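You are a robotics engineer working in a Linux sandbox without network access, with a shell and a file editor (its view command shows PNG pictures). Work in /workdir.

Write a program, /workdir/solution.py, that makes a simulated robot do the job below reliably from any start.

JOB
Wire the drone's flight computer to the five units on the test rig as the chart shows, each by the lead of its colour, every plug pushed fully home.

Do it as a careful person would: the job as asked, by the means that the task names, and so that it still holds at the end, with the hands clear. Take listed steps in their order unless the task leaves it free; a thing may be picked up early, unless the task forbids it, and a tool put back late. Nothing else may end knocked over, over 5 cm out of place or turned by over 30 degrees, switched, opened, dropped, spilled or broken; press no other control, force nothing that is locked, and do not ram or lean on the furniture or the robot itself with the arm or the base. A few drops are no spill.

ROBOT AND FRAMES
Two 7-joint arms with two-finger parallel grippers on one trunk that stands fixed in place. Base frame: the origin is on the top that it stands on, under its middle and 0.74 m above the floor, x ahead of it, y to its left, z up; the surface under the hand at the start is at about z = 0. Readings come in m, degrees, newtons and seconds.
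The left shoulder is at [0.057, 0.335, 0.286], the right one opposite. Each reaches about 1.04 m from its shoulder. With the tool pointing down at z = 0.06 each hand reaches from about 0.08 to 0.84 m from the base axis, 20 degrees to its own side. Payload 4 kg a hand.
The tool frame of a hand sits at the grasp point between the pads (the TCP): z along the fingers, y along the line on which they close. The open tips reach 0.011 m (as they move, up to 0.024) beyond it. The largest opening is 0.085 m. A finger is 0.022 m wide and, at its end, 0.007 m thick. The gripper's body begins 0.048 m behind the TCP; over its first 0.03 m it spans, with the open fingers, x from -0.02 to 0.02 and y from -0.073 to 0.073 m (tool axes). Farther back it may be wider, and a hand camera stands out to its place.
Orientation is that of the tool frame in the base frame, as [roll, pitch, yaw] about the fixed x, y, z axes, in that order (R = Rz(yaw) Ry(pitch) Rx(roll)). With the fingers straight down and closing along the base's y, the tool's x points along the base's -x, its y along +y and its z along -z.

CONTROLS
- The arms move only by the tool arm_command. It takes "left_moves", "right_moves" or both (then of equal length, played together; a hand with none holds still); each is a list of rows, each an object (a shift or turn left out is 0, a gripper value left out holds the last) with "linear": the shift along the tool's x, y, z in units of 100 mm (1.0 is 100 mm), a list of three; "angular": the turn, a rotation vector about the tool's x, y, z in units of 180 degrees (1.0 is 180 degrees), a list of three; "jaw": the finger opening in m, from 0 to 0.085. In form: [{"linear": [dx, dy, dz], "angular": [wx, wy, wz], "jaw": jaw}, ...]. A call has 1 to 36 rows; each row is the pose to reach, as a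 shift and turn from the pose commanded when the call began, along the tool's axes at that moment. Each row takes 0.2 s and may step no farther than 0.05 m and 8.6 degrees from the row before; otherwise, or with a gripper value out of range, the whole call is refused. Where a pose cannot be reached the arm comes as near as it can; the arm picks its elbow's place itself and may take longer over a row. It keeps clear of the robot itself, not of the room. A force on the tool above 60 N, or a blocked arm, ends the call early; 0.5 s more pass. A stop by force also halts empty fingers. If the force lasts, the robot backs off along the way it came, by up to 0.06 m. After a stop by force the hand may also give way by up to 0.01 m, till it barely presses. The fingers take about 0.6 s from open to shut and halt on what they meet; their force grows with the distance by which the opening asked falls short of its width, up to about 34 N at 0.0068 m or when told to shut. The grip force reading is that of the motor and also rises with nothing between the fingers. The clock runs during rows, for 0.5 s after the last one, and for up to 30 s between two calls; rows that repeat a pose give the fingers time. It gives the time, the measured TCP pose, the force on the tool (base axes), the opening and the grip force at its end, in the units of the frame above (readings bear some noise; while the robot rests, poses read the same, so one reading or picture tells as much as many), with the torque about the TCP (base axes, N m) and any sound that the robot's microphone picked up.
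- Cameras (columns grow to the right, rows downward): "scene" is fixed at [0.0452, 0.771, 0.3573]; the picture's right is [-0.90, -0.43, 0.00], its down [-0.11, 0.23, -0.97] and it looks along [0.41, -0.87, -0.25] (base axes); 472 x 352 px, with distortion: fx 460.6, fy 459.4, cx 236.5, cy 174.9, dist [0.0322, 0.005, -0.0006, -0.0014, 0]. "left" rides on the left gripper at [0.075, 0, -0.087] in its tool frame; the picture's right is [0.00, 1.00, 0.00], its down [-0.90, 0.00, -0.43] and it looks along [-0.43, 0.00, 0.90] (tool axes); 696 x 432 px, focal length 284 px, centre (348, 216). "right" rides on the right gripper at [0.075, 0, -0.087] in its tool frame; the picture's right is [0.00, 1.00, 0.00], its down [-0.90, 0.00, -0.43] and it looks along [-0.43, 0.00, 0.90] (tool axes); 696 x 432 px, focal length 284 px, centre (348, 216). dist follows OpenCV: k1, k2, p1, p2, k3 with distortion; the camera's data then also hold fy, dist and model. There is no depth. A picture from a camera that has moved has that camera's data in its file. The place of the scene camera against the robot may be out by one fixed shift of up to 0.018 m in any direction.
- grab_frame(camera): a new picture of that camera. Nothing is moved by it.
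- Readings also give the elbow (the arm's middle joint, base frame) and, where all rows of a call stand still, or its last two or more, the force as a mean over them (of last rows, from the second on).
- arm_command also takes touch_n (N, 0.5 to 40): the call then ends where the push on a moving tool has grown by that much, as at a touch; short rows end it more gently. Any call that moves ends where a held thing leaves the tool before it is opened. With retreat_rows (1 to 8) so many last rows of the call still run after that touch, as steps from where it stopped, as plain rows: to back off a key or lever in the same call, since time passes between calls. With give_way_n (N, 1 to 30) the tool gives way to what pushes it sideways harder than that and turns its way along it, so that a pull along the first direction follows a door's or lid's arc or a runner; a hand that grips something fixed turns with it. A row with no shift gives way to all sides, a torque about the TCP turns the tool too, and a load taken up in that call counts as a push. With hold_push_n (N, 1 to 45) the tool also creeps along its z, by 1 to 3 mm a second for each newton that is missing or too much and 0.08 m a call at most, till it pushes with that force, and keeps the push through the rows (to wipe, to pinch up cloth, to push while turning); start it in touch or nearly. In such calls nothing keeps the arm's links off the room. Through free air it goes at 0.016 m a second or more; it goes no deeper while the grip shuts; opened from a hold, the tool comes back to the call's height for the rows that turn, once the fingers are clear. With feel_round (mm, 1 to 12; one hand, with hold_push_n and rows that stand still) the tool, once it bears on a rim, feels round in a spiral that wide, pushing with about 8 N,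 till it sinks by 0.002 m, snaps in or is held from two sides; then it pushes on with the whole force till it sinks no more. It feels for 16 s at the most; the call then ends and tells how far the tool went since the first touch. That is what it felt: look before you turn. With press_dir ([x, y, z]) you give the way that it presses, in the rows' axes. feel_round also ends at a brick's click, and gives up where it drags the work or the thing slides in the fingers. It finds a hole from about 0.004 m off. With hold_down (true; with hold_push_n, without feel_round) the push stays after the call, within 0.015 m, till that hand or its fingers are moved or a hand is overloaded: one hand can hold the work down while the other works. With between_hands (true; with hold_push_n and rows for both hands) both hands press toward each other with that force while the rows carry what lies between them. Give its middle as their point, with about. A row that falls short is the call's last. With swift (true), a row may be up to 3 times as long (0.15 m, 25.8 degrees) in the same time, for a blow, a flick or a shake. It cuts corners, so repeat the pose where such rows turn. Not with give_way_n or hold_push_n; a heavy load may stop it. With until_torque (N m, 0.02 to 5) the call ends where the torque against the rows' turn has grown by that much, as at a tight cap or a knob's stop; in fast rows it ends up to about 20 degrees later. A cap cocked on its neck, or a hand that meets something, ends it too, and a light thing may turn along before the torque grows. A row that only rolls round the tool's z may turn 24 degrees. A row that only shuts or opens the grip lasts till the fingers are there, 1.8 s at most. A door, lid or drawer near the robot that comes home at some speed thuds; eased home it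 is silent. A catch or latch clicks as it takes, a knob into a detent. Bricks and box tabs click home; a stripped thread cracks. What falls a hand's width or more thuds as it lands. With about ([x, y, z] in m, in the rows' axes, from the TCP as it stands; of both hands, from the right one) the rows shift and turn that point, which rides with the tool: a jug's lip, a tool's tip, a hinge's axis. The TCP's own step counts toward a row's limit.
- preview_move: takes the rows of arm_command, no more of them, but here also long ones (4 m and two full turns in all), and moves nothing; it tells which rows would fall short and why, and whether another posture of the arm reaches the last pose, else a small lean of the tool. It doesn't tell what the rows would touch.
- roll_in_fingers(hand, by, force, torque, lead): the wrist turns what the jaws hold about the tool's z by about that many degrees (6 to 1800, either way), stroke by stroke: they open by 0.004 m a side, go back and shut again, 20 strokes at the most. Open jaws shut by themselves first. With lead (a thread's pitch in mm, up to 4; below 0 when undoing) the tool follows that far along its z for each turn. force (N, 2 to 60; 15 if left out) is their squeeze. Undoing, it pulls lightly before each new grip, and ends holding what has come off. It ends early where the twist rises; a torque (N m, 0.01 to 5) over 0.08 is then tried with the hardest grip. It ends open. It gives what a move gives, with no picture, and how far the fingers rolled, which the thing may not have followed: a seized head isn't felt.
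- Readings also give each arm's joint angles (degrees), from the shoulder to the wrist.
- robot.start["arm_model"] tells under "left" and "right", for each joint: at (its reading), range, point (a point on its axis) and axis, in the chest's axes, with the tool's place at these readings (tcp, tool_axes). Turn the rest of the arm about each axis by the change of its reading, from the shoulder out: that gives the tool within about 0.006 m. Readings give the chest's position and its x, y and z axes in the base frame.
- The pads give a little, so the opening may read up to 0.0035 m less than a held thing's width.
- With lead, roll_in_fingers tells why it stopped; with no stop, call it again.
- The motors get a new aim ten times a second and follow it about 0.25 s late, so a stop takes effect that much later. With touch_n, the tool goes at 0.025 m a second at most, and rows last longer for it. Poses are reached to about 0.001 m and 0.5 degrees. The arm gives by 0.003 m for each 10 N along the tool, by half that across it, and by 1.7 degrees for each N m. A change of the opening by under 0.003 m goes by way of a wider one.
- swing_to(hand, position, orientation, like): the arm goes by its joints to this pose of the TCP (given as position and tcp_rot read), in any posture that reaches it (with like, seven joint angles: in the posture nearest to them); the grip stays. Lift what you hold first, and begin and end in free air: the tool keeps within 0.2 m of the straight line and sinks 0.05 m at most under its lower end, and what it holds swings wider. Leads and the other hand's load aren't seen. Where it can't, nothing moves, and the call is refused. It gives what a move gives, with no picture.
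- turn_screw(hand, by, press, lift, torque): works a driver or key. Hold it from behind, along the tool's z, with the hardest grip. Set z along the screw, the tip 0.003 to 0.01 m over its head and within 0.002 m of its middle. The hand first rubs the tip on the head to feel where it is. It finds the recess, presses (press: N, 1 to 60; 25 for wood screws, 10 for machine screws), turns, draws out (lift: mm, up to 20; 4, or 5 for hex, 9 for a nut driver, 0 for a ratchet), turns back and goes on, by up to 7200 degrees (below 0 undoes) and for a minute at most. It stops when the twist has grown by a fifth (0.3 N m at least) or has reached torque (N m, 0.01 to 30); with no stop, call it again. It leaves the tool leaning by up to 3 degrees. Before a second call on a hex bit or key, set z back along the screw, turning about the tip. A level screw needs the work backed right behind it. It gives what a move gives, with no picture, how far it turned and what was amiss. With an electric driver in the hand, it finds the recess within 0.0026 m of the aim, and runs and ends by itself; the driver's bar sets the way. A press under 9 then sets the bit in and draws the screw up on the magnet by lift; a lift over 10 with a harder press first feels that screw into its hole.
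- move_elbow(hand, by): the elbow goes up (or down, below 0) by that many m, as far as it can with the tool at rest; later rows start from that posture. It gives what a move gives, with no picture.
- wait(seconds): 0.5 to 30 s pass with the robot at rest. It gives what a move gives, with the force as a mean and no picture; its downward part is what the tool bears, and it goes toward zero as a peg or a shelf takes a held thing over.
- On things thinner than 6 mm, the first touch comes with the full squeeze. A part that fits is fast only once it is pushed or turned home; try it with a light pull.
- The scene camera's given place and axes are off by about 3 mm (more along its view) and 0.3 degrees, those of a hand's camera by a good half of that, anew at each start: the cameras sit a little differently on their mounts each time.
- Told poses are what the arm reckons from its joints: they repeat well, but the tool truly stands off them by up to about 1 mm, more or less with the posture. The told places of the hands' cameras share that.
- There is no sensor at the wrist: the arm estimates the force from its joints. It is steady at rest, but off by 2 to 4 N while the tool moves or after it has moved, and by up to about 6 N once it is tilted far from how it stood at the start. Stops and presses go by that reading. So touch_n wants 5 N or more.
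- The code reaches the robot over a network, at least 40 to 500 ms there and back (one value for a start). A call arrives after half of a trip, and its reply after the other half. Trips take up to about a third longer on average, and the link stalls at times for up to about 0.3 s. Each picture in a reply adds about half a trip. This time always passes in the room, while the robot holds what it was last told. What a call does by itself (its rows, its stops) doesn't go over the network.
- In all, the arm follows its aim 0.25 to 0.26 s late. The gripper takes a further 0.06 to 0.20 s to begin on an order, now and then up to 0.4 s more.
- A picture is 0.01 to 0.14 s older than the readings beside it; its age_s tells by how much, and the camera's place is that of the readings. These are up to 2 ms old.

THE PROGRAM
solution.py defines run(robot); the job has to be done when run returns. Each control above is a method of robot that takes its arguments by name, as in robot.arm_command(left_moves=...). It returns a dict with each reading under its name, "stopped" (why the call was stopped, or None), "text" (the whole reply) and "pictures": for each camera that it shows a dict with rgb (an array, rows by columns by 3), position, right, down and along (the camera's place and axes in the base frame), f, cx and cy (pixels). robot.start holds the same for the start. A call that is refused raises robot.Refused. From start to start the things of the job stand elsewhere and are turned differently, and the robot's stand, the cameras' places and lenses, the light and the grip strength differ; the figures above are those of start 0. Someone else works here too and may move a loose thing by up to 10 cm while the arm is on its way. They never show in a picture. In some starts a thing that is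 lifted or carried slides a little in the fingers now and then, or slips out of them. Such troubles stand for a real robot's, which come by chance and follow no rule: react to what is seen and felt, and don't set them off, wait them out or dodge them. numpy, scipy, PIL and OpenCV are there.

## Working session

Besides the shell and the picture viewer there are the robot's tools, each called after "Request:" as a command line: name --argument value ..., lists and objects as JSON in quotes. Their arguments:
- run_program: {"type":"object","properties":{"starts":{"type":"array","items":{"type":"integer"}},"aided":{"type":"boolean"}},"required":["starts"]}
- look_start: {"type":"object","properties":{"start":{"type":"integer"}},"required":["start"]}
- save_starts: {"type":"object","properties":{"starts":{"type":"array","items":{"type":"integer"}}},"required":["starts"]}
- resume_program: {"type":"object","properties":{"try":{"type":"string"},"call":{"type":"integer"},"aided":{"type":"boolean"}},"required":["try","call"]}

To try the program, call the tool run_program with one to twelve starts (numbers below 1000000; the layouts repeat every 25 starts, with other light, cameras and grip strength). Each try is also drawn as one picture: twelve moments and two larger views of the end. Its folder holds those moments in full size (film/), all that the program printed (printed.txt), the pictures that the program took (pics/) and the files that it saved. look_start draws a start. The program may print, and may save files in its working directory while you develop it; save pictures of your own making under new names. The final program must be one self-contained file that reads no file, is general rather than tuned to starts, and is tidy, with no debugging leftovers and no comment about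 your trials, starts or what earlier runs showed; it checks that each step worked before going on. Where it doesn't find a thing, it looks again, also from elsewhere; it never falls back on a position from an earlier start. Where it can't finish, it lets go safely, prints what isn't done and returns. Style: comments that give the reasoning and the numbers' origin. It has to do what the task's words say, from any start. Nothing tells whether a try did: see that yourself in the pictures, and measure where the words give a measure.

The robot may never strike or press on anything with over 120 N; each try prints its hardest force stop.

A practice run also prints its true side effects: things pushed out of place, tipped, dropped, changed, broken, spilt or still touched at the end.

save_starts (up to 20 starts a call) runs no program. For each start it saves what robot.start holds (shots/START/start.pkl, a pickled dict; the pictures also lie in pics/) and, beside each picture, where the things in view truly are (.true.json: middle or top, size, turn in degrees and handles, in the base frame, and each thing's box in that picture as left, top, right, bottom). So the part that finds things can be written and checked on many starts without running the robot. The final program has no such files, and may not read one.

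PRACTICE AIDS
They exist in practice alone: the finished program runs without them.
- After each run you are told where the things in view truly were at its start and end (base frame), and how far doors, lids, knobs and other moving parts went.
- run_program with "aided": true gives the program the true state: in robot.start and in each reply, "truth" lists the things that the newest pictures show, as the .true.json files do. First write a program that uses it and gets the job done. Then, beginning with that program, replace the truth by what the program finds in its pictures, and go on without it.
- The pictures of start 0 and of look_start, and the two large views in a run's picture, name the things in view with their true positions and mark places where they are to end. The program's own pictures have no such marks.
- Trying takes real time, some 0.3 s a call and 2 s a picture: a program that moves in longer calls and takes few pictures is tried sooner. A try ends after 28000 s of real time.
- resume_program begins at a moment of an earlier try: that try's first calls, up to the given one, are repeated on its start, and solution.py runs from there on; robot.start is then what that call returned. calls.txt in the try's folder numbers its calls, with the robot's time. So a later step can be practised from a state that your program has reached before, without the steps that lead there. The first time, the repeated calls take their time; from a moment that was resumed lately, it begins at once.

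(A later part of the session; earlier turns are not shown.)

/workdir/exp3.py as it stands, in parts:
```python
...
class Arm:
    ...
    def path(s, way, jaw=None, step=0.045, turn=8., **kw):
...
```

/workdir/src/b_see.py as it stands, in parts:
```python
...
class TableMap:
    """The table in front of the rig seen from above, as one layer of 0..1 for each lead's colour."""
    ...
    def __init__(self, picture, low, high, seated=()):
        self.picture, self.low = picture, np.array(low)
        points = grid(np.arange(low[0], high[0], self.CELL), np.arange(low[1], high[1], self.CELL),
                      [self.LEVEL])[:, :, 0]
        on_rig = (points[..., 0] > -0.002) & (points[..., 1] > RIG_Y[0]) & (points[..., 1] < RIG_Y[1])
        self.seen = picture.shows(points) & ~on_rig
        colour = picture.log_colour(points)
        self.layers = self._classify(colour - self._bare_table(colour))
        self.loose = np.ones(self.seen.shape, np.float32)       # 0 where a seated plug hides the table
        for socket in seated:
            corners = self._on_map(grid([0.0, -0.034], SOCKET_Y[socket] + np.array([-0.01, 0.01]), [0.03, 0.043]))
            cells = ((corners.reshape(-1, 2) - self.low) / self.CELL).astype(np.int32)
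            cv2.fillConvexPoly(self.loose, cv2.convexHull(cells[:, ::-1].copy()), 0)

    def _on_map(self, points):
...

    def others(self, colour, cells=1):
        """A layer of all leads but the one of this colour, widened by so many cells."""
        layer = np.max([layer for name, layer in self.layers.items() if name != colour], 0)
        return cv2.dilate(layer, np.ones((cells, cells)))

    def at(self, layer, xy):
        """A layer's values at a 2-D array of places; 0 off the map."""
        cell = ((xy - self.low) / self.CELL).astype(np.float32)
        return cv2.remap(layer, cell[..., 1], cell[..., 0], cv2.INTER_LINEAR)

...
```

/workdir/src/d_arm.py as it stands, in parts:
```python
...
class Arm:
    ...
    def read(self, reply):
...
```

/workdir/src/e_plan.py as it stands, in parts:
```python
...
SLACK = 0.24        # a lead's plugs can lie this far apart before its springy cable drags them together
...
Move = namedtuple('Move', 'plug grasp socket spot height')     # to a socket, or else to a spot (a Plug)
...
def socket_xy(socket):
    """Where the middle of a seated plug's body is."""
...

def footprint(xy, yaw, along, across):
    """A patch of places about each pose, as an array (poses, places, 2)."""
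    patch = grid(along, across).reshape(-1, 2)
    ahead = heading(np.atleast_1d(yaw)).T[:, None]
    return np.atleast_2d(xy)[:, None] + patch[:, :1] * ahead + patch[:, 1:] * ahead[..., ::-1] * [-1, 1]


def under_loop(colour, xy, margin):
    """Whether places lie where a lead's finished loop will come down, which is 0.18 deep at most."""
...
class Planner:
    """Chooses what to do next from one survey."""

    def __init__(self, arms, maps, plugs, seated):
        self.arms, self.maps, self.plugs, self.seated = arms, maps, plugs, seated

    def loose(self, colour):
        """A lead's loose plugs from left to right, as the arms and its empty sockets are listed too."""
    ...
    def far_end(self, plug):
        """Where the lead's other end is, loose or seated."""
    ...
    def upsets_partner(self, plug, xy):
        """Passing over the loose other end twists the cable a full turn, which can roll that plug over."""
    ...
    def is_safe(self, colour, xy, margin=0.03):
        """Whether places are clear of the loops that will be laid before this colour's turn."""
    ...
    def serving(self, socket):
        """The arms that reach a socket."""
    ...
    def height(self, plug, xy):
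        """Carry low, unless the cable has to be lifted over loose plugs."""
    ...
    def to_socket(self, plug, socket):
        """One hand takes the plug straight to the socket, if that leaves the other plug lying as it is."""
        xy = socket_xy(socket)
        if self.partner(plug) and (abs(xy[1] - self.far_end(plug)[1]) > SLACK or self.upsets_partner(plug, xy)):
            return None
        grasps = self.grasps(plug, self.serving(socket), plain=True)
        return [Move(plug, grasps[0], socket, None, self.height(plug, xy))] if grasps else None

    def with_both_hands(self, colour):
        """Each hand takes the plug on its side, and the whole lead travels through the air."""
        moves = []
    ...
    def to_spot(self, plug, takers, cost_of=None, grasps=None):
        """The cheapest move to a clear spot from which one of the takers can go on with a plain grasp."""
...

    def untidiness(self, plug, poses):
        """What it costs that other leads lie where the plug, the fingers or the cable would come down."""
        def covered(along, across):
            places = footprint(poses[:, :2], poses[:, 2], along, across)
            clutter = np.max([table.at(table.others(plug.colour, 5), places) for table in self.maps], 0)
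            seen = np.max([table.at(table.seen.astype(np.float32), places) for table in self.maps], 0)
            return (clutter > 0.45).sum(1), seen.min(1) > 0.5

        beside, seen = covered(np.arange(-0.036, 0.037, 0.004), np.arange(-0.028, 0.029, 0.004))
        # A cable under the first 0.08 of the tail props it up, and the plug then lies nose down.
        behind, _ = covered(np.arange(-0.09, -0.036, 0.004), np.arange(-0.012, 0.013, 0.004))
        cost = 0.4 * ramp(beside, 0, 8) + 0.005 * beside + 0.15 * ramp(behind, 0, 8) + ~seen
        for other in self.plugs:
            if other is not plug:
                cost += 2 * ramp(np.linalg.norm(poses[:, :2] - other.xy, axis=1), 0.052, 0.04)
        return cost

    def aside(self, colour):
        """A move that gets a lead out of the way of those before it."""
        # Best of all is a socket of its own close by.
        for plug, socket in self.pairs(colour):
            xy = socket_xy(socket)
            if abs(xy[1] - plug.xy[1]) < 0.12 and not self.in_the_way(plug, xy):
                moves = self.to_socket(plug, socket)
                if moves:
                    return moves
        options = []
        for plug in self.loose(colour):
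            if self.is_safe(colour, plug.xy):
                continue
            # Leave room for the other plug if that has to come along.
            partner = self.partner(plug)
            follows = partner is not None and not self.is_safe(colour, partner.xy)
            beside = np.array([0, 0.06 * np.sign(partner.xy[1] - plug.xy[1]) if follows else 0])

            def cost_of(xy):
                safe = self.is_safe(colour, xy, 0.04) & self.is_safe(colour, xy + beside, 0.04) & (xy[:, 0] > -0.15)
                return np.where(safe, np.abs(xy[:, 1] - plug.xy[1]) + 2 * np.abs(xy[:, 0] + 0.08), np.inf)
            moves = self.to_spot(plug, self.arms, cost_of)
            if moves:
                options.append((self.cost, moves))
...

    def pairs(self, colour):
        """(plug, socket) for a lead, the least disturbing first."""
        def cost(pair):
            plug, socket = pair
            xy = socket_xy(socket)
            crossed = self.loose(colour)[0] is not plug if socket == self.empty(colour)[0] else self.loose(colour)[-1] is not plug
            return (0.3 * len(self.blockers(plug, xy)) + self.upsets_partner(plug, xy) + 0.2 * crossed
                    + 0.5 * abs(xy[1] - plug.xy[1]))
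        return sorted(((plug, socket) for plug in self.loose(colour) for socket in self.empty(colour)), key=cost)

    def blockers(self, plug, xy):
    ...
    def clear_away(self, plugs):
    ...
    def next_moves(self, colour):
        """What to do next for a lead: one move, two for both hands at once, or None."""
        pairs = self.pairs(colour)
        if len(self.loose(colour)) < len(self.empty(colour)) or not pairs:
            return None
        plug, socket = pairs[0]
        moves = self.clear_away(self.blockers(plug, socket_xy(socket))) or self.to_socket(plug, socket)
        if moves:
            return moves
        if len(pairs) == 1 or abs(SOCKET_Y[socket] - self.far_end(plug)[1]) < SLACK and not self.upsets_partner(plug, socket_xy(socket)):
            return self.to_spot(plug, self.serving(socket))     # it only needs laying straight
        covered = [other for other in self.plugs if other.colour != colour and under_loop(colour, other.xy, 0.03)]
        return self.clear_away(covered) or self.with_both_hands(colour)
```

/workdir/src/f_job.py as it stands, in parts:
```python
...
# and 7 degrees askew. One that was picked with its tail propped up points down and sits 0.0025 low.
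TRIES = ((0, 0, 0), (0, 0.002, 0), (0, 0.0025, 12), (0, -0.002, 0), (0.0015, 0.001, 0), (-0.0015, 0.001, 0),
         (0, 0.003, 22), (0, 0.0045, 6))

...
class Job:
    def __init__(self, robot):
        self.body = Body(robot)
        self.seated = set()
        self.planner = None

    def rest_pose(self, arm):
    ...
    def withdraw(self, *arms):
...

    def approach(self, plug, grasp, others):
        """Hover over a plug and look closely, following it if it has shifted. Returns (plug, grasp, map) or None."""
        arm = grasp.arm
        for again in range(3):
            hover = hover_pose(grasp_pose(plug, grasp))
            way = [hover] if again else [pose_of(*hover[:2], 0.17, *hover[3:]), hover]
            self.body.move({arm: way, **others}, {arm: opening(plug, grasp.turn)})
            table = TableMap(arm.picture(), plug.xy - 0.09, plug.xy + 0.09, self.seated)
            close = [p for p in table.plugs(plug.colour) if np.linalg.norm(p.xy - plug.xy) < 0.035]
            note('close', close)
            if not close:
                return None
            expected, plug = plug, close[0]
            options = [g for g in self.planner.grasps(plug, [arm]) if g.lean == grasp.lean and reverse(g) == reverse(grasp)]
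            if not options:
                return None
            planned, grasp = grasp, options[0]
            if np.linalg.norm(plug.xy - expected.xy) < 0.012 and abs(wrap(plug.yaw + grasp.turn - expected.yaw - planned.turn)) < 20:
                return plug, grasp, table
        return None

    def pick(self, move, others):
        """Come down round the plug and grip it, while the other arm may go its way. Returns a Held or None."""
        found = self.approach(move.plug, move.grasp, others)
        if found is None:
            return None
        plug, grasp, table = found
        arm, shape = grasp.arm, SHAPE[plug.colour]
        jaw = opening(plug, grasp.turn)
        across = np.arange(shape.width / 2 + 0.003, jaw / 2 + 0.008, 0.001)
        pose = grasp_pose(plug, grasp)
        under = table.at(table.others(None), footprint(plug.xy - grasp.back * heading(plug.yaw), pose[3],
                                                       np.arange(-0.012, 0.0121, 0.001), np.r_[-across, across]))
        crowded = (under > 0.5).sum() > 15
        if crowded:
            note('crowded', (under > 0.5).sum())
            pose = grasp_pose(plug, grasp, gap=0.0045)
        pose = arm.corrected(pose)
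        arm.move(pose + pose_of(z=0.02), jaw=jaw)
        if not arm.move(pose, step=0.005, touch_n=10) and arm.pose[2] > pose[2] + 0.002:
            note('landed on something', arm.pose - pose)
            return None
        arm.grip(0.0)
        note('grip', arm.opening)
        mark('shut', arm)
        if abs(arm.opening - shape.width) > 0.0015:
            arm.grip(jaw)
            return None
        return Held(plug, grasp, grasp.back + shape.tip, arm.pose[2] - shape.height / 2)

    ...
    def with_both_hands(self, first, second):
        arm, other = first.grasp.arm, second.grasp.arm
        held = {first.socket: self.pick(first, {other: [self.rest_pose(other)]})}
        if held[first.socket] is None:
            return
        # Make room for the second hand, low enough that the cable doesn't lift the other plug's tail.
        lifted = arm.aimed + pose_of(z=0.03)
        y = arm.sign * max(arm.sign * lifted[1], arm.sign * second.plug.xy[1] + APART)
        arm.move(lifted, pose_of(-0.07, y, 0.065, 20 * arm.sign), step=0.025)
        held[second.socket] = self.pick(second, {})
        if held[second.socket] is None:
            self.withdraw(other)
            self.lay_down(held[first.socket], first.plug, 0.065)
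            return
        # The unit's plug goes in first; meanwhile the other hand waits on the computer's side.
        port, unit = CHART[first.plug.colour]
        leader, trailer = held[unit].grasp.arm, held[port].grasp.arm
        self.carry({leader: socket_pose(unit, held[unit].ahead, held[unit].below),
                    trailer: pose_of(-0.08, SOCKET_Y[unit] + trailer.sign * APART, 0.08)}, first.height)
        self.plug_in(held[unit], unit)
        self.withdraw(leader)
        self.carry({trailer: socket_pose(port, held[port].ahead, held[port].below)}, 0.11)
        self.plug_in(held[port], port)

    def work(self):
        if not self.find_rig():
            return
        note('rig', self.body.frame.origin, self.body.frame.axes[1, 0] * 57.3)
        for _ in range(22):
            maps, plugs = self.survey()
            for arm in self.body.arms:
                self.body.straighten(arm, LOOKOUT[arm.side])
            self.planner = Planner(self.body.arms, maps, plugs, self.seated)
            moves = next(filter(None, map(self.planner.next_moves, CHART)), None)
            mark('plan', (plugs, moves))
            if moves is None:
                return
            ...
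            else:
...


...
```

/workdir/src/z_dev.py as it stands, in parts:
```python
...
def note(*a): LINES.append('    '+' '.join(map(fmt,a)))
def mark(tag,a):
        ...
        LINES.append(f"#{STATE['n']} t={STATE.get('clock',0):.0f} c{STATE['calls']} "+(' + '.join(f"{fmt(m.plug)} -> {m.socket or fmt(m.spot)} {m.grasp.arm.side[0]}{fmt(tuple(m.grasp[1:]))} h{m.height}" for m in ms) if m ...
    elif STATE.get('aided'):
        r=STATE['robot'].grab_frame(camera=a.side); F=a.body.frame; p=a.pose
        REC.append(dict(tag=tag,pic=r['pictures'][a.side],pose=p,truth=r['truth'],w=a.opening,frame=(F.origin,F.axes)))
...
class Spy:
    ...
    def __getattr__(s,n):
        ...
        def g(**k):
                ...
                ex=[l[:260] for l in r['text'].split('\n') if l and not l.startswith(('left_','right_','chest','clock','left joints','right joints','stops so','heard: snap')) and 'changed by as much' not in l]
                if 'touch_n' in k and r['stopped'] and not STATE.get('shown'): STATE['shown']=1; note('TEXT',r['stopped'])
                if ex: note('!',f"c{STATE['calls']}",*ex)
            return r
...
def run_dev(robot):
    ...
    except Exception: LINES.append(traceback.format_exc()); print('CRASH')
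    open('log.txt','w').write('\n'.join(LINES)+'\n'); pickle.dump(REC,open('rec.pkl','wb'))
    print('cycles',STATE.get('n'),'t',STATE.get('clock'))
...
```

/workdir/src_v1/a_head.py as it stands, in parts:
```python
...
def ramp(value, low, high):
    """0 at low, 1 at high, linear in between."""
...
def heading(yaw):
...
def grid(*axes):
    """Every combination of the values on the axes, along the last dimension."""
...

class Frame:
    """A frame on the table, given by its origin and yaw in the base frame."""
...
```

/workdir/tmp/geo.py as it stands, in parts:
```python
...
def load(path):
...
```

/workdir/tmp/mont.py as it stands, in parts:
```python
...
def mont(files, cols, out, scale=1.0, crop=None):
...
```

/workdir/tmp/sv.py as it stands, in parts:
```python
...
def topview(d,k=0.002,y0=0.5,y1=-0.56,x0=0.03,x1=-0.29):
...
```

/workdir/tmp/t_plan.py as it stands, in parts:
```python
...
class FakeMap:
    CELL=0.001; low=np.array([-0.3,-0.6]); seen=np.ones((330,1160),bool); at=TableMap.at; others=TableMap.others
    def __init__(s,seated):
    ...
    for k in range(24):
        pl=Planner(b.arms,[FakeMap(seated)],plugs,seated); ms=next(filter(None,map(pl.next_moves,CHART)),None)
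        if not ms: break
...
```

```bash
cd /workdir/tmp; grep -h TEXT ../runs/011_start6/log.txt; ./lg.sh 011_start6 0 30 | sed 's/TEXT[^;]*;[^;]*;//' | cut -c1-520; for s in 0 9 16; do ./lg.sh 011_start$s 0 0 | cut -c1-120;  ./lg.sh 011_start$s 5 7 -a | cut -c1-520; done
```

```text
    TEXT stopped in row 21 (right hand): the force on the tool changed by as much as was asked; the commanded pose now lies on the row's line, as far along as the tool got

#0 t=14 c6 r(-40,-161,-1|94) -> DC IN r[0 0 0.005] h0.095 ; close [r(-39,-160,0|92)] ; grip 0.012 ; shutT[ 1.6 -1.5 0.3]t90y0 ; socket 3.2 0.6 -2.3 0.59 ; pushT[ 1.1 -1.9 0.6]t90y0 ; push 0 12.6 True [-0.1 0.3] F [-13.3 -3.4 1.9] ; let go [ 0.1 -0. 0.1] [-0.4 -0.7 -1.4]
#1 t=38 c23 w(-130,-336,-17|79) -> w(-80,-456,-20|100) r[0 0 0.005] h0.095 ; close [w(-130,-333,-15|100)] ; grip 0.0172 ; shutT[ 2.8 -1.3 -1.2]t90y1 ; laidT[ 2.4 -1.4 -1.3]t90y0
#2 t=57 c37 w(-107,-284,25|85) -> w(-80,-400,0|100) r[0 0 0.005] h0.095 ; close [w(-105,-282,24|100)] ; grip 0.0172 ; shutT[ 1. -0.8 -1. ]t90y0 ; laidT[ 0.9 -1.4 -2.9]t92y0
#3 t=76 c51 r(-39,-215,-20|93) -> POWER r[0 0 0.005] h0.095 ; close [r(-39,-214,-18|95)] ; grip 0.012 ; shutT[ 2. -1.3 0.4]t90y0 ; socket 2.6 -0.4 -2.3 0.69 ; pushT[ 0.1 -0.9 0.1]t90y0 ; push 0 12.1 True [-0.4 0.5] F [-16.4 -1.4 7.6] ; let go [-0.1 0. 0. ] [-0.4 -1. 2.1]
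#4 t=100 c68 y(-48,22,-1|95) -> LIDAR r[0 0 0.005] h0.2 + y(-44,79,-2|96) -> LAN l[0 0 0.005] h0.2 ; close [y(-45,24,-5|95)] ; grip 0.0148 ; shutT[ 4.5 -1.8 1.4]t90y0 ; close [y(-40,82,10|96)] ; grip 0.0152 ; shutT[ 7.7 -0.3 1. ]t90y0 ; socket 2.6 1 -1.9 0.58 ; pushT[ 4.3 -1.4 2. ]t90y0 ; push 0 13.4 True [-0.2 -0.4] F [-1.5 -0.2 -0.3] ; let go [ 0.5 -0. 0.3] [ 0.8 -0.2 0.1] ; socket 1.4 -0.6 -0.7 0.92 ; pushT[ 7.5 -0.2 0.7]t90y0 ; push 0 11 True [-0.5 0.2] F [-1.4 -0.5 -0.9] ; let go [ 0.1 -0.2 -1.4] [ 0.1 -1.1 0.
#5 t=151 c102 b(-135,58,16|98) -> USB 1 l[0 0 0.005] h0.095 ; close [b(-132,60,18|98)] ; grip 0.0172 ; shutT[ 5. -0.4 -0.7]t90y1 ; socket 1.6 -1 -0.5 1.01 ; pushT[ 5.5 0.4 -0.6]t90y1 ; push 0 9 True [-0.3 0.3] F [-1. -0.5 0.7] ; let go [0.3 0.3 0. ] [ 0.8 -1.2 0.9]
#6 t=176 c121 g(-45,296,6|94) -> g(-80,391,20|100) l[0 0 0.005] h0.095 ; close [g(-44,295,8|99)] ; grip 0.014 ; shutT[ 1.9 0.1 -0.5]t90y0 ; laidT[ 1.7 0.2 -0.6]t90y-1
#7 t=196 c135 g(-37,241,-6|96) -> g(-80,335,0|100) l[0 0 0.005] h0.095 ; close [g(-36,241,-3|100)] ; grip 0.014 ; shutT[2.9 0.5 0.2]t90y0 ; laidT[ 2.6 0.1 -0.5]t90y0
#8 t=216 c149 b(-151,152,60|99) -> CAMERA l[0 0 0.005] h0.095 ; close [b(-148,152,61|98)] ; grip 0.0168 ; shutT[ 5.2 -0.4 -0.2]t90y0 ; socket 1 1 -0.7 1.2 ; pushT[ 5. 0.5 -0.2]t90y1 ; push 0 10 True [-0. 0.1] F [-1. 0. 1.2] ; let go [-0.1 0. -1.2] [0.9 1. 2. ]
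#9 t=243 c168 w(-80,-406,-6|76) -> w(-125,-379,0|100) r[0 0 0.005] h0.095 ; close [w(-78,-402,-1|100)] ; grip 0.0172 ; shutT[ 1.3 -1.5 -0.9]t90y0 ; laidT[ 1.1 -1.8 -0.9]t91y0
#10 t=262 c182 w(-91,-457,-5E|79) -> USB 2 r[0 0 0.005] h0.2 + w(-127,-384,-1|80) -> RADIO l[0 0 0.005] h0.2 ; close [w(-92,-456,-2|100)] ; grip 0.0172 ; shutT[ 1.8 -0.3 -0.5]t90y0 ; close [w(-118,-377,41|99)] ; close [w(-118,-377,41|100)] ; grip 0.0172 ; shutT[ 3.5 -0.3 -0.3]t90y1 ; socket 2.4 0 -1.1 1.1 ; pushT[ 3.6 0.3 -0.7]t90y1 ; push 0 11.4 True [-0.5 0.5] F [-11.6 -1.8 5.2] ; let go [-0.1 0.1 0. ] [ 1.9 -0.8 -0.4] ; ! c206 left hand out of reach, approached as far as the arm can: row 4 (row 4: joint 1, 3, 7 
#11 t=325 c220 g(-83,336,7|91) -> g(-215,237,-20|100) l[0 -24 0.005] h0.095 ; close [g(-81,335,5|100)] ; grip 0.014 ; shutT[ 2.6 -0.3 -5.2]t90y0 ; laidT[ 3.3 0.6 -6. ]t93y0
#12 t=342 c234 g(-100,388,6|88) -> USB-C l[0 0 0.005] h0.2 + g(-215,234,-52|89) -> PILOT r[0 0 0.005] h0.2 ; close [g(-98,386,4|99)] ; grip 0.014 ; shutT[ 2.2 -0.2 -0.4]t90y0 ; close [g(-210,232,-69|98)] ; grip 0.014 ; shutT[ 0.6 0. -0.7]t90y0 ; socket 1.8 -1.2 -2.3 0.68 ; pushT[ 0.1 -0.6 -1.4]t92y0 ; push 0 8.8 True [ 0.1 -0.1] F [-14.8 -1.9 2.9] ; let go [ 0.1 -0. 0. ] [-0.3 -0.5 -0.5] ; ! c256 right hand out of reach, approached as far as the arm can: row 10 (row 10: joint 1, 7 at its end (1 is at the shoulder);
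#13 t=401 c268 none

#0 t=7 c5 y(-35,-61,8|96) -> y(-95,-22,0|100) r[0 0 0.005] h0.095 ; close [y(-36,-63,11|100)] ; grip 0.0152 ; shutT[6.2 

#5 t=117 c82 y(-100,-26,2|69) -> LIDAR r[0 0 0.005] h0.2 + y(-97,-11,5|74) -> LAN l[0 0 0.005] h0.2   | y(-97,-11,5|74) y(-100,-26,2|69) b(-84,104,-20|98) b(-120,72,-15|97) w(-86,-451,-16E|73) w(-81,-396,-6E|72) g(-124,268,28|92) g(-101,218,22|90) ; close [y(-98,-17,-17|70)] ; crowded 30 ; landed on something [-0.0005 0.0006 0.0094 -0.0002 -0.1 0.2 ]
#6 t=129 c89 y(-93,-18,6|73) -> LIDAR r[0 0 0.005] h0.2 + y(-99,1,-11|74) -> LAN l[0 0 0.005] h0.2   | y(-99,1,-11|74) y(-93,-18,6|73) b(-84,104,-19|98) b(-120,72,-15|97) w(-79,-396,-8E|76) w(-85,-451,-16E|73) g(-124,268,29|93) g(-100,218,22|91) ; close [y(-98,1,-5|92) y(-93,-19,3|89)] ; close [y(-97,1,-6|91) y(-94,-19,0|87)] ; crowded 196 ; landed on something [ 0.0004 -0.0003 0.0082 0.2005 0.1 0.1 ]
#7 t=143 c98 y(-93,-18,2|72) -> LIDAR r[0 0 0.005] h0.2 + y(-99,2,-10|73) -> LAN l[0 0 0.005] h0.2   | y(-99,2,-10|73) y(-93,-18,2|72) b(-119,72,-15|98) b(-83,104,-20|98) w(-86,-451,-16E|73) w(-80,-396,-8E|71) g(-124,268,29|92) g(-100,218,22|90) ; close [y(-98,1,-7|93) y(-93,-20,1|90)] ; close [y(-97,1,-5|88) y(-95,-19,2|84)] ; crowded 200 ; landed on something [-0.0005 -0.0005 0.0085 -0.3 -0.1 -0.3 ]

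#0 t=9 c5 y(-99,-66,19|91) -> y(-50,13,0|100) r[0 0 0.005] h0.2 ; close [y(-98,-66,23|99)] ; crowded 98 ; grip 0.0148 ; 

#5 t=122 c83 y(-94,3,-29|82) -> LIDAR r[0 0 0.005] h0.2 + y(-49,14,0|90) -> LAN l[0 0 0.005] h0.2   | y(-49,14,0|90) y(-94,3,-29|82) b(-67,146,23|99) b(-44,94,23|98) w(-77,-402,-7E|76) w(-85,-457,-15E|73) g(-74,262,14|95) g(-86,319,14|91) ; close [y(-92,1,-29|82)] ; crowded 60 ; grip 0.0152 ; shutT[ 7.1 -0.2 -2.7]t90y1 ; close [] ; laidT[ 7.8 -0.1 -3.1]t90y1
#6 t=153 c101 y(-98,-10,-28|71) -> LIDAR r[0 0 0.005] h0.2 + y(-93,8,-27|72) -> LAN l[0 0 0.005] h0.2   | y(-93,8,-27|72) y(-98,-10,-28|71) b(-67,146,23|99) b(-44,94,24|98) w(-78,-401,-8E|75) w(-85,-457,-15E|74) g(-74,262,14|95) g(-86,318,14|91) ; close [y(-92,10,-27|73) y(-92,-5,-27|67)] ; close [y(-92,10,-27|76) y(-98,-5,-31|68)] ; crowded 249 ; landed on something [-0.0005 -0.0006 0.0075 -0.1005 0. -0.3 ]
#7 t=167 c110 y(-102,-11,-33|76) -> LIDAR r[0 0 0.005] h0.2 + y(-93,8,-18|73) -> LAN l[0 0 0.005] h0.2   | y(-102,-11,-33|76) y(-93,8,-18|73) b(-67,146,23|99) b(-44,94,24|98) w(-85,-457,-16E|73) w(-82,-402,-8|73) g(-74,262,14|96) g(-86,319,14|91) ; close [y(-93,11,-21|96) y(-102,-9,-34|93)] ; close [y(-92,10,-19|92) y(-101,-10,-33|90)] ; crowded 241 ; landed on something [ 0.0008 0.0002 0.0078 -0.001 -0.1 0.2 ]

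#0 t=30 c7 y(-86,-90,10|94) -> y(-80,34,0|100) r[0 0 0.005] h0.2 ; close [y(-85,-89,6|98)] ; grip 0.0152 ; shutT[ 3. -0.

#5 t=158 c83 y(-95,-25,-6|92) -> LIDAR r[0 0 0.005] h0.2 + y(-96,26,23|89) -> LAN l[0 0 0.005] h0.2   | y(-95,-25,-6|92) y(-96,26,23|89) b(-121,128,-35|99) b(-153,82,-36|95) w(-80,-399,-23E|80) w(-87,-445,-22E|74) g(-103,298,13|96) g(-114,353,15|92) ; close [y(-94,-23,-11|99)] ; grip 0.0152 ; shutT[3.1 0.1 0.6]t90y-1 ; close [] ; laidT[3.5 0. 0.5]t91y-1
#6 t=191 c101 y(-99,-27,-8|89) -> LIDAR r[0 0 0.005] h0.2 + y(-104,10,18|91) -> LAN l[0 0 0.005] h0.2   | y(-104,10,18|91) y(-99,-27,-8|89) b(-121,128,-35|99) b(-153,82,-33|96) w(-80,-399,-24E|75) w(-88,-444,-25E|73) g(-103,298,13|95) g(-114,353,15|91) ; close [y(-94,-24,-6|98)] ; grip 0.0152 ; shutT[5. 0.1 1.7]t90y0 ; close [] ; laidT[4.4 0. 1. ]t91y0
#7 t=224 c119 y(-99,-28,-3|90) -> LIDAR r[0 0 0.005] h0.2 + y(-108,8,23|90) -> LAN l[0 0 0.005] h0.2   | y(-108,8,23|90) y(-99,-28,-3|90) b(-121,128,-35|99) b(-153,82,-33|96) w(-80,-399,-23E|78) w(-88,-445,-26E|74) g(-104,298,13|94) g(-114,353,15|92) ; close [y(-98,-26,-8|97)] ; grip 0.0152 ; shutT[5. 0.3 2. ]t90y-1 ; close [] ; laidT[5.2 0.2 0.9]t90y0
```

```bash
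cd /workdir/tmp; grep -h "out of reach" ../runs/011_start*/log.txt | cut -c1-260 | head -8; python3 - <<'P'
import sys,pickle; sys.path.insert(0,'..')
from sv import *
ims=[]
for s in (0,9,16):
    D=[d for d in pickle.load(open(f'../runs/011_start{s}/rec.pkl','rb')) if d['tag']=='plan']
    for i in (0,1,2,4,5,6):
        im=topview(D[i],k=0.0015,y0=0.15,y1=-0.25,x1=-0.3); cv2.putText(im,f'{s}:{i}',(3,im.shape[0]-4),0,0.5,(255,255,255)); ims.append(im)
mont(ims,6,'m1.png')
P
```

```text
    ! c206 left hand out of reach, approached as far as the arm can: row 4 (row 4: joint 1, 3, 7 at its end (1 is at the shoulder); short by 0.022 m and 1.0 degrees)
    ! c256 right hand out of reach, approached as far as the arm can: row 10 (row 10: joint 1, 7 at its end (1 is at the shoulder); short by 0.045 m and 2.0 degrees)
```

View /workdir/tmp/m1.png

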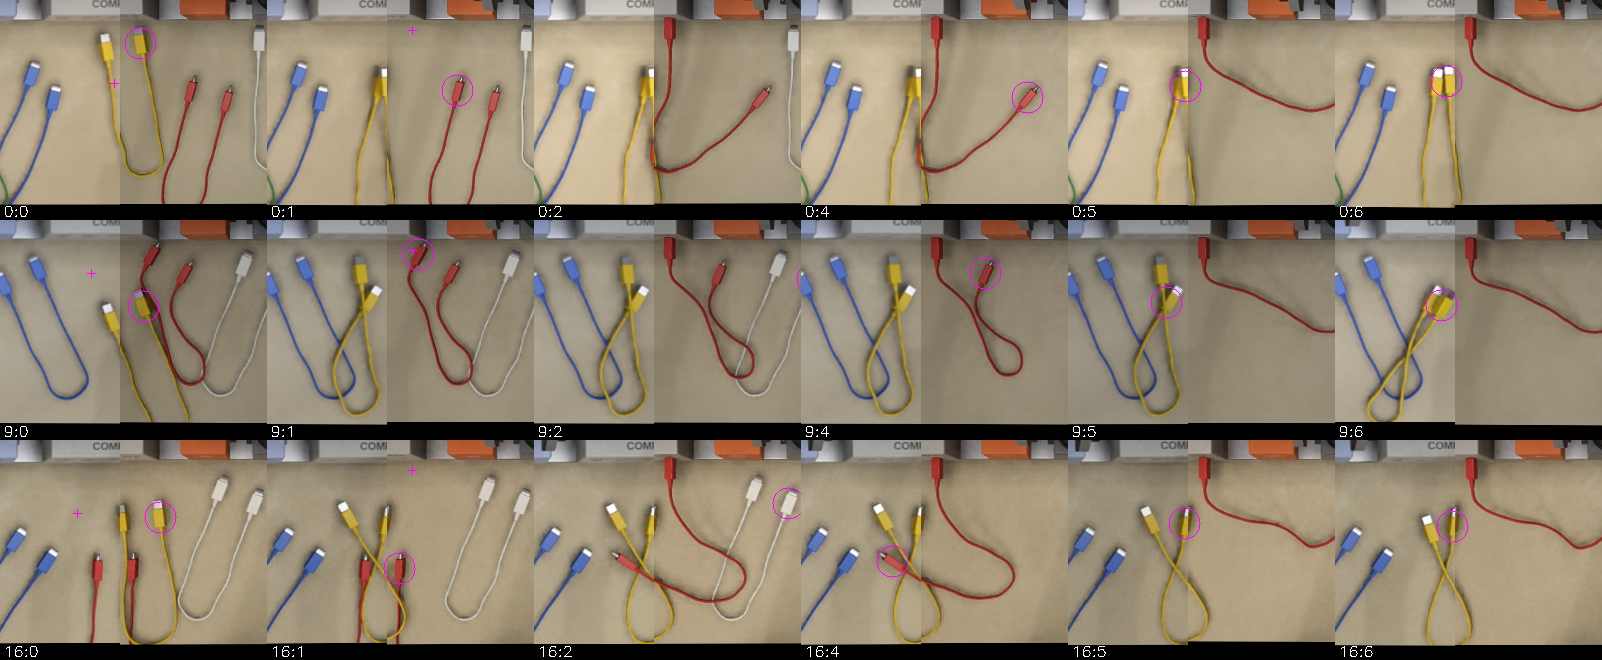

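```bash
cd /workdir; grep -h "swung" runs/011_start*/log.txt | head; ./tmp/lg.sh 011_start6 10 12 | cut -c500-1100; python3 - <<'P'
import pickle,sys; sys.path.insert(0,'tmp')
from mont import *
ims=[]
for s,ns in ((0,(6,)),(9,(6,7)),(16,(4,)),(6,(9,12))):
    D=pickle.load(open(f'runs/011_start{s}/rec.pkl','rb'))
    n=-1
    for d in D:
        if d['tag']=='plan': n+=1
        elif n in ns and d['tag']=='shut': ims.append(d['pic']['rgb'][:340,148:548,::-1].copy())
mont(ims[:4],4,'tmp/m1.png')
P
ls runs/011_start0/pics | head -5; ls runs/011_start0/pics | wc -l
```

```text
    swung left [-98.7 31.5 -97.3 96.9 31.5 87.9 154.1]
    swung right [-97.8 32.1 -97.1 96.6 32 88.5 153]
    swung right [-98.2 31.5 -96.7 96.6 31.3 88.1 154.1]
    swung left [-22.9 38.6 -56.2 81.2 21 93.6 145.9]
    swung right [-10.5 48.5 -69 73.8 28.5 97.7 126.4]

row 4: joint 1, 3, 7 at its end (1 is at the shoulder); sh ; socket 2.8 1.2 -2.5 0.93 ; pushT[ 2.9 -1.8 -2.3]t96y0 ; push 0 11.5 True [-0.1 0.6] F [-14.2 -5.1 4. ] ; let go [0. 0.1 0. ] [-1.3 -0.4 -0.6] ; swung left [-22.9 38.6 -56.2 81.2 21 93.6 145.9]

 is at the shoulder); sh ; socket 1.4 -0.4 -0.9 0.92 ; pushT[ 3.1 0.1 -1.5]t92y1 ; push 0 6.6 True [-0.5 -0.3] F [-1.5 -0.7 -0.5] ; let go [-0.1 0. 0.1] [ 0.1 -0.5 -0.5] ; swung right [-10.5 48.5 -69 73.8 28.5 97.7 126.4]
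000_left.json
000_left.png
000_right.json
000_right.png
000_scene.json
194
```

View /workdir/tmp/m1.png

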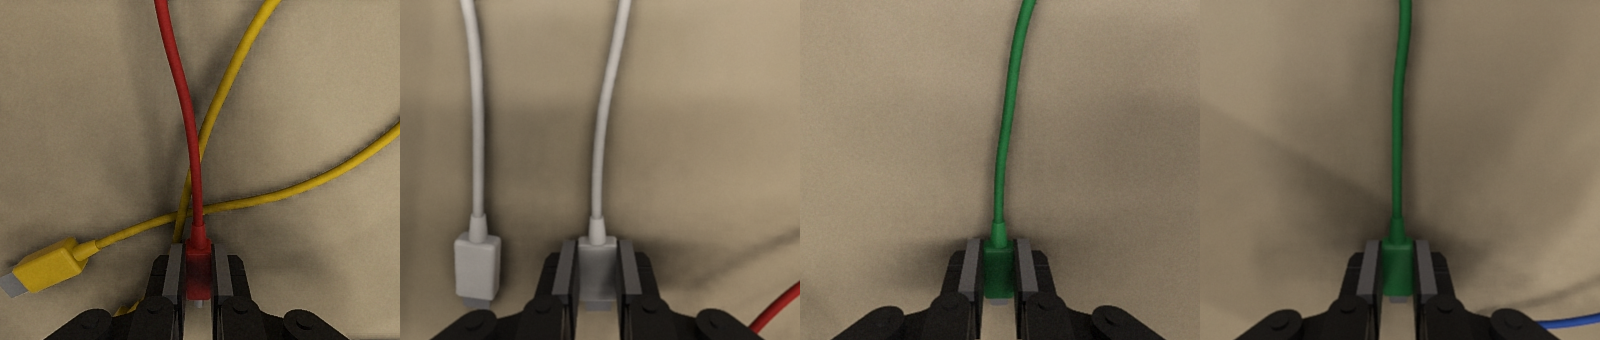

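```bash
cd /workdir; python3 - <<'P'
p='/workdir/src/e_plan.py'; s=open(p).read()
a=s.index("    def untidiness(self"); b=s.index("    def pairs(self")
s=s[:a]+'''    def untidiness(self, plug, poses):
        """What it costs that cables or plugs lie where the plug, the fingers or its tail would come down."""
        layers = [table.clutter(plug, 5) for table in self.maps]

        def covered(along, across):
            places = footprint(poses[:, :2], poses[:, 2], along, across)
            clutter = np.max([table.at(layer, places) for table, layer in zip(self.maps, layers)], 0)
            seen = np.max([table.at(table.seen.astype(np.float32), places) for table in self.maps], 0)
            return (clutter > 0.45).sum(1), seen.min(1) > 0.5

        beside, seen = covered(np.arange(-0.036, 0.037, 0.004), np.arange(-0.028, 0.029, 0.004))
        # A cable under the first 0.08 of the tail props it up, and the plug then lies nose down.
        behind, _ = covered(np.arange(-0.09, -0.036, 0.004), np.arange(-0.012, 0.013, 0.004))
        cost = 0.4 * ramp(beside, 0, 8) + 0.005 * beside + 0.15 * ramp(behind, 0, 8) + ~seen
        for other in self.plugs:
            if other is not plug:
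                cost += 2 * ramp(np.linalg.norm(poses[:, :2] - other.xy, axis=1), 0.048, 0.036)
        return cost

    def aside(self, colour):
        """A move that gets a lead out of the way of those before it. The lead keeps its U shape."""
        options = []
        for plug in self.loose(colour):
            partner = self.partner(plug)
            follows = partner is not None and not self.is_safe(colour, partner.xy)
            if self.is_safe(colour, plug.xy) and not follows:
                continue

            def cost_of(xy):
                allowed = self.is_safe(colour, xy, 0.04) & (xy[:, 0] > -0.15) & (np.abs(xy[:, 1] - plug.xy[1]) > 0.015)
                cost = np.abs(xy[:, 1] - plug.xy[1]) + np.abs(xy[:, 0] + 0.08)
                if partner is not None:
                    side = np.sign(partner.xy[1] - plug.xy[1])
                    allowed &= side * (partner.xy[1] - xy[:, 1]) > 0.04
                    # Side by side: one plug pushed back takes the other along.
                    cost += 2 * np.maximum(np.abs(xy[:, 0] - partner.xy[0]) - 0.3 * np.abs(xy[:, 1] - partner.xy[1]), 0)
                    if follows:
                        allowed &= self.is_safe(colour, xy + [0, 0.062 * side], 0.04)
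                return np.where(allowed, cost + 0.2 * follows, np.inf)
            moves = self.to_spot(plug, self.arms, cost_of)
            if moves:
                options.append((self.cost, moves))
        return min(options, key=lambda option: option[0])[1] if options else None

'''+s[b:]
s=s.replace('''def footprint(xy, yaw, along, across):
    """A patch of places about each pose, as an array (poses, places, 2)."""
    patch = grid(along, across).reshape(-1, 2)
    ahead = heading(np.atleast_1d(yaw)).T[:, None]
    return np.atleast_2d(xy)[:, None] + patch[:, :1] * ahead + patch[:, 1:] * ahead[..., ::-1] * [-1, 1]


''','')
s=s.replace('''    def __init__(self, arms, maps, plugs, seated):
        self.arms, self.maps, self.plugs, self.seated = arms, maps, plugs, seated
''','''    def __init__(self, arms, maps, plugs, seated, one_handed):
        self.arms, self.maps, self.plugs, self.seated = arms, maps, plugs, seated
        self.one_handed = one_handed    # colours for which two hands at once didn't work
''')
s=s.replace('''        if self.partner(plug) and (abs(xy[1] - self.far_end(plug)[1]) > SLACK or self.upsets_partner(plug, xy)):
            return None
        grasps = self.grasps(plug, self.serving(socket), plain=True)
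        return [Move(plug, grasps[0], socket, None, self.height(plug, xy))] if grasps else None
''','''        grasps = self.grasps(plug, self.serving(socket), plain=True)
        if not grasps:
            return self.to_spot(plug, self.serving(socket))
        return [Move(plug, grasps[0], socket, None, self.height(plug, xy))]
''').replace('''"""One hand takes the plug straight to the socket, if that leaves the other plug lying as it is."""''','''"""One hand takes the plug to the socket, or first to a spot where it lies better."""''')
a=s.index("        plug, socket = pairs[0]\n")
s=s[:a]+'''        plug, socket = pairs[0]
        xy = socket_xy(socket)
        if len(pairs) == 1 or colour in self.one_handed or (
                abs(xy[1] - self.far_end(plug)[1]) < SLACK and not self.upsets_partner(plug, xy)):
            return self.clear_away(self.blockers(plug, xy)) or self.to_socket(plug, socket)
        covered = [other for other in self.plugs if other.colour != colour and under_loop(colour, other.xy, 0.03)]
        return self.clear_away(covered) or self.with_both_hands(colour)
'''
open(p,'w').write(s)

p='/workdir/src/a_head.py'; s=open(p).read()
s=s.replace('''class Frame:''','''def footprint(xy, yaw, along, across):
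    """A patch of places about each pose on the table, as an array (poses, places, 2)."""
    patch = grid(along, across).reshape(-1, 2)
    ahead = heading(np.atleast_1d(yaw)).T[:, None]
    return np.atleast_2d(xy)[:, None] + patch[:, :1] * ahead + patch[:, 1:] * ahead[..., ::-1] * [-1, 1]


class Frame:''')
open(p,'w').write(s)

p='/workdir/src/b_see.py'; s=open(p).read()
a=s.index("    def others(self"); b=s.index("    def at(self")
s=s[:a]+'''    def others(self, colour):
        """One layer of all leads but this colour's."""
        return np.max([layer for name, layer in self.layers.items() if name != colour], 0)

    def clutter(self, plug, cells):
        """One layer of all that stays behind when the plug is lifted, widened by so many cells."""
        own = self.layers[plug.colour].copy()
        corners = footprint(plug.xy, plug.yaw, [-0.2, 0.035], [-0.018, 0.018])[0]
        self._blank(own, corners)
        return cv2.dilate(np.maximum(own, self.others(plug.colour)), np.ones((cells, cells)))

    def _blank(self, layer, corners):
        cells = ((corners - self.low) / self.CELL).astype(np.int32)
        cv2.fillConvexPoly(layer, cv2.convexHull(cells[:, ::-1].copy()), 0)

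'''+s[b:]
s=s.replace('''            cells = ((corners.reshape(-1, 2) - self.low) / self.CELL).astype(np.int32)
            cv2.fillConvexPoly(self.loose, cv2.convexHull(cells[:, ::-1].copy()), 0)
''','''            self._blank(self.loose, corners.reshape(-1, 2))
''')
open(p,'w').write(s)

p='/workdir/src/f_job.py'; s=open(p).read()
s=s.replace("table.at(table.others(None), footprint","table.at(np.maximum(table.others(plug.colour), table.layers[plug.colour]), footprint")
s=s.replace("self.planner = Planner(self.body.arms, maps, plugs, self.seated)","self.planner = Planner(self.body.arms, maps, plugs, self.seated, self.one_handed)")
s=s.replace("        self.planner = None\n","        self.planner, self.one_handed = None, set()\n")
s=s.replace("def approach(self, plug, grasp, others):","def approach(self, plug, grasp, others):")
s=s.replace("np.linalg.norm(p.xy - plug.xy) < 0.035]","np.linalg.norm(p.xy - plug.xy) < (0.035 if others else 0.08)]")
s=s.replace("""            self.withdraw(other)
""","""            self.one_handed.add(first.plug.colour)
            self.withdraw(other)
""")
s=s.replace("(0, 0.0025, 12), (0, -0.002, 0), (0.0015, 0.001, 0), (-0.0015, 0.001, 0),\n         (0, 0.003, 22), (0, 0.0045, 6))","(0, 0.0025, 12), (0, -0.002, 0), (0, -0.003, -9), (0.0015, 0.001, 0),\n         (-0.0015, 0.001, 0), (0, 0.003, 22), (0, 0.0045, 6))")
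open(p,'w').write(s)

p='/workdir/src/z_dev.py'; s=open(p).read()
s=s.replace("""    elif STATE.get('aided'):
""","""    if tag in('shut','push'): note('J',*np.round(a.joints).astype(int))
    if tag!='plan' and STATE.get('aided'):
""")
s=s.replace("""                if 'touch_n' in k and r['stopped'] and not STATE.get('shown'): STATE['shown']=1; note('TEXT',r['stopped'])
""","")
s=s.replace("""    open('log.txt','w')""","""    if STATE['aided']:
        T={}
        for c in('left','right'):
            for t in robot.grab_frame(camera=c)['truth']:
                if 'plug' in t['name']: T[tuple(np.round(t['centre'],3))]=t
        LINES.append('END '+' '.join(f"{t['name'][0]}{t['centre'][0]:.4f}" for t in T.values()))
    open('log.txt','w')""")
open(p,'w').write(s)
p='/workdir/tmp/t_plan.py'; s=open(p).read()
s=s.replace("others=TableMap.others","others=TableMap.others; clutter=TableMap.clutter; _blank=TableMap._blank").replace("plugs,seated); ms","plugs,seated,set()); ms")
open(p,'w').write(s)
P
./build.sh; cd tmp; python3 t_plan.py | cut -c1-170
```

```text
0 15 10 2s y(-7,3)R y(-8,-2)R dcinR w(-8,-46)R w(-8,-40)R poweR lidaR+lanL usb1L g(-8,40)L g(-8,34)L cameL w(-16,-29)Rl-12 usb2R+radiL g(-13,30)L usb-L+piloR
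1 14 10 2s y(-8,3)Rl12 y(-8,-2)R dcinR w(-10,-46)Rl-12 w(-8,-40)Rl-12 poweR lidaR+lanL usb1L g(-8,40)L g(-8,34)L cameL w(-20,-26)Rl-24 usb2R+radiL usb-L+piloR
2 24 0 5s y(-8,3)L^ y(-8,6)L y(-8,3)L y(-8,6)L y(-8,3)L y(-8,6)L y(-8,3)L y(-8,6)L y(-8,3)L y(-8,6)L y(-8,3)L y(-8,6)L y(-8,3)L y(-8,6)L y(-8,3)L y(-8,6)L y(-8,3)L y(-8,6
3 13 10 2s dcinRt10 w(-8,-46)R w(-8,-40)R poweR lidaR+lanL usb1L g(-8,40)L g(-8,34)L cameL w(-16,-29)Rl-12 usb2R+radiL g(-13,30)L usb-L+piloR
4 12 10 1s dcinR w(-8,-46)R w(-8,-40)R^ poweR lidaR+lanL usb1L g(-10,40)L g(-8,34)L cameL w(-20,-26)Rl-24 usb2R+radiL usb-L+piloR
5 13 10 1s dcinR w(-8,-46)R w(-8,-40)R poweR lidaR+lanL usb1L g(-7,40)L g(-8,34)L cameL w(-14,-34)Rl-12 usb2R+radiL g(-17,27)Ll-12 usb-L+piloR
6 13 10 1s dcinR w(-8,-46)R w(-8,-40)R poweR lidaR+lanL usb1L g(-8,40)L g(-8,34)L cameL w(-11,-38)R usb2R+radiL g(-20,23)Ll-24 usb-L+piloR
7 15 10 2s y(-11,3)R^ y(-10,-2)R^ dcinR w(-8,-46)R w(-8,-40)R poweR lidaR+lanL usb1L g(-5,41)L g(-7,35)Rl24 cameL w(-16,-29)Rl-12 usb2R+radiL g(-13,30)L usb-L+piloR
8 15 10 2s y(-8,3)R y(-8,-2)R dcinR w(-13,-46)Rl-12 w(-11,-40)Rl-12^ poweR lidaR+lanL usb1L g(-8,40)L g(-8,34)L cameL w(-16,-29)Rl-12 usb2R+radiL g(-13,30)L usb-L+piloR
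9 15 10 2s y(-8,3)R y(-8,-2)R^ dcinRt20^ w(-8,-46)R w(-8,-40)R poweR lidaR+lanL usb1L g(-8,40)Ll-12 g(-8,34)L cameL w(-16,-31)Rl-24 usb2R+radiL g(-11,31)Ll-12 usb-L+piloR
10 15 10 2s y(-10,3)R y(-8,-2)R dcinR w(-11,-46)Rl-12 w(-10,-40)Rl-12 poweR lidaR+lanL usb1L g(-8,40)L g(-8,34)L cameL w(-16,-29)Rl-12 usb2R+radiL g(-13,30)L usb-L+piloR
11 14 10 2s dcinR w(-8,-46)R w(-8,-40)R poweR lidaR+lanL usb1L g(-8,40)L g(-8,34)L b(-14,22)R cameL w(-14,-34)Rl-12 usb2R+radiL g(-17,27)Ll-12 usb-L+piloR
12 12 10 1s dcinR w(-8,-46)R w(-8,-40)R poweR lidaR+lanL usb1L g(-8,40)L g(-8,34)L cameL w(-17,-26)Rl-24 usb2R+radiL usb-L+piloR
14 12 10 1s dcinR w(-8,-46)Rl-12 w(-8,-40)R poweR lidaR+lanL usb1L g(-11,40)L g(-10,34)L cameL w(-20,-26)Rl-24 usb2R+radiL usb-L+piloR
15 13 10 2s dcinR w(-8,-46)R w(-8,-40)R poweR lidaR+lanL usb1L g(-8,40)Ll-12 g(-8,34)Ll-12 cameL w(-16,-31)Rl-24 usb2R+radiL g(-11,31)Ll-12 usb-L+piloR
16 14 10 2s y(-8,3)R^ y(-8,-2)R^ dcinL^ w(-8,-46)R w(-8,-40)R poweR^ lidaR+lanL usb1R g(-8,40)R g(-8,34)L cameL w(-20,-22)Rl-24 usb2R+radiL usb-L+piloR
17 12 10 1s dcinR w(-8,-46)R w(-8,-40)R poweR lidaR+lanL usb1L g(-7,40)L g(-8,34)Rl12 cameL w(-17,-26)Rl-24 usb2R+radiL usb-L+piloR
18 15 10 2s y(-7,3)R y(-8,-2)R^ dcinR^ w(-8,-46)R w(-8,-40)R poweR^ lidaR+lanL usb1L g(-8,40)L g(-8,34)L cameL w(-16,-29)Rl-12 usb2R+radiL g(-13,30)L usb-L+piloR
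19 15 10 2s y(-8,3)R y(-8,-2)R^ dcinR w(-11,-46)Rl-12 w(-10,-40)Rl-12 poweR lidaR+lanL usb1L g(-7,40)L g(-8,34)L cameL w(-16,-29)Rl-12 usb2R+radiL g(-13,30)L usb-L+piloR
20 15 10 2s y(-8,3)R y(-8,-2)R^ dcinR w(-8,-46)R w(-8,-40)R^ r(-14,-11)L poweR lidaR+lanL usb1Lt-10 g(-8,40)L g(-8,34)L cameL w(-17,-26)Rl-24 usb2R+radiL usb-L+piloR
21 24 1 3s dcinR w(-8,-46)R w(-8,-48)R w(-8,-46)R w(-8,-48)R w(-8,-46)R w(-8,-48)R w(-8,-46)R w(-8,-48)R w(-8,-46)R w(-8,-48)R w(-8,-46)R w(-8,-48)R w(-8,-46)R w(-8,-48)R
22 13 10 1s dcinR w(-8,-46)R w(-8,-40)R^ poweR lidaR+lanL usb1L g(-8,40)Lt10 g(-8,34)L cameL w(-14,-34)Rl-12 usb2R+radiL g(-17,27)Ll-12 usb-L+piloR
23 13 10 2s dcinR^ w(-8,-46)R w(-8,-40)R poweR lidaR+lanL usb1L g(-11,40)Ll-12 g(-10,34)L cameL w(-16,-29)Rl-12 usb2R+radiL g(-13,30)L usb-L+piloR
24 14 10 2s y(-8,3)R y(-8,-2)R dcinR w(-8,-46)R w(-8,-40)R poweR lidaR+lanL usb1R g(-8,40)L g(-8,34)L cameL w(-20,-20)Rl-24 usb2R+radiL usb-L+piloR
```

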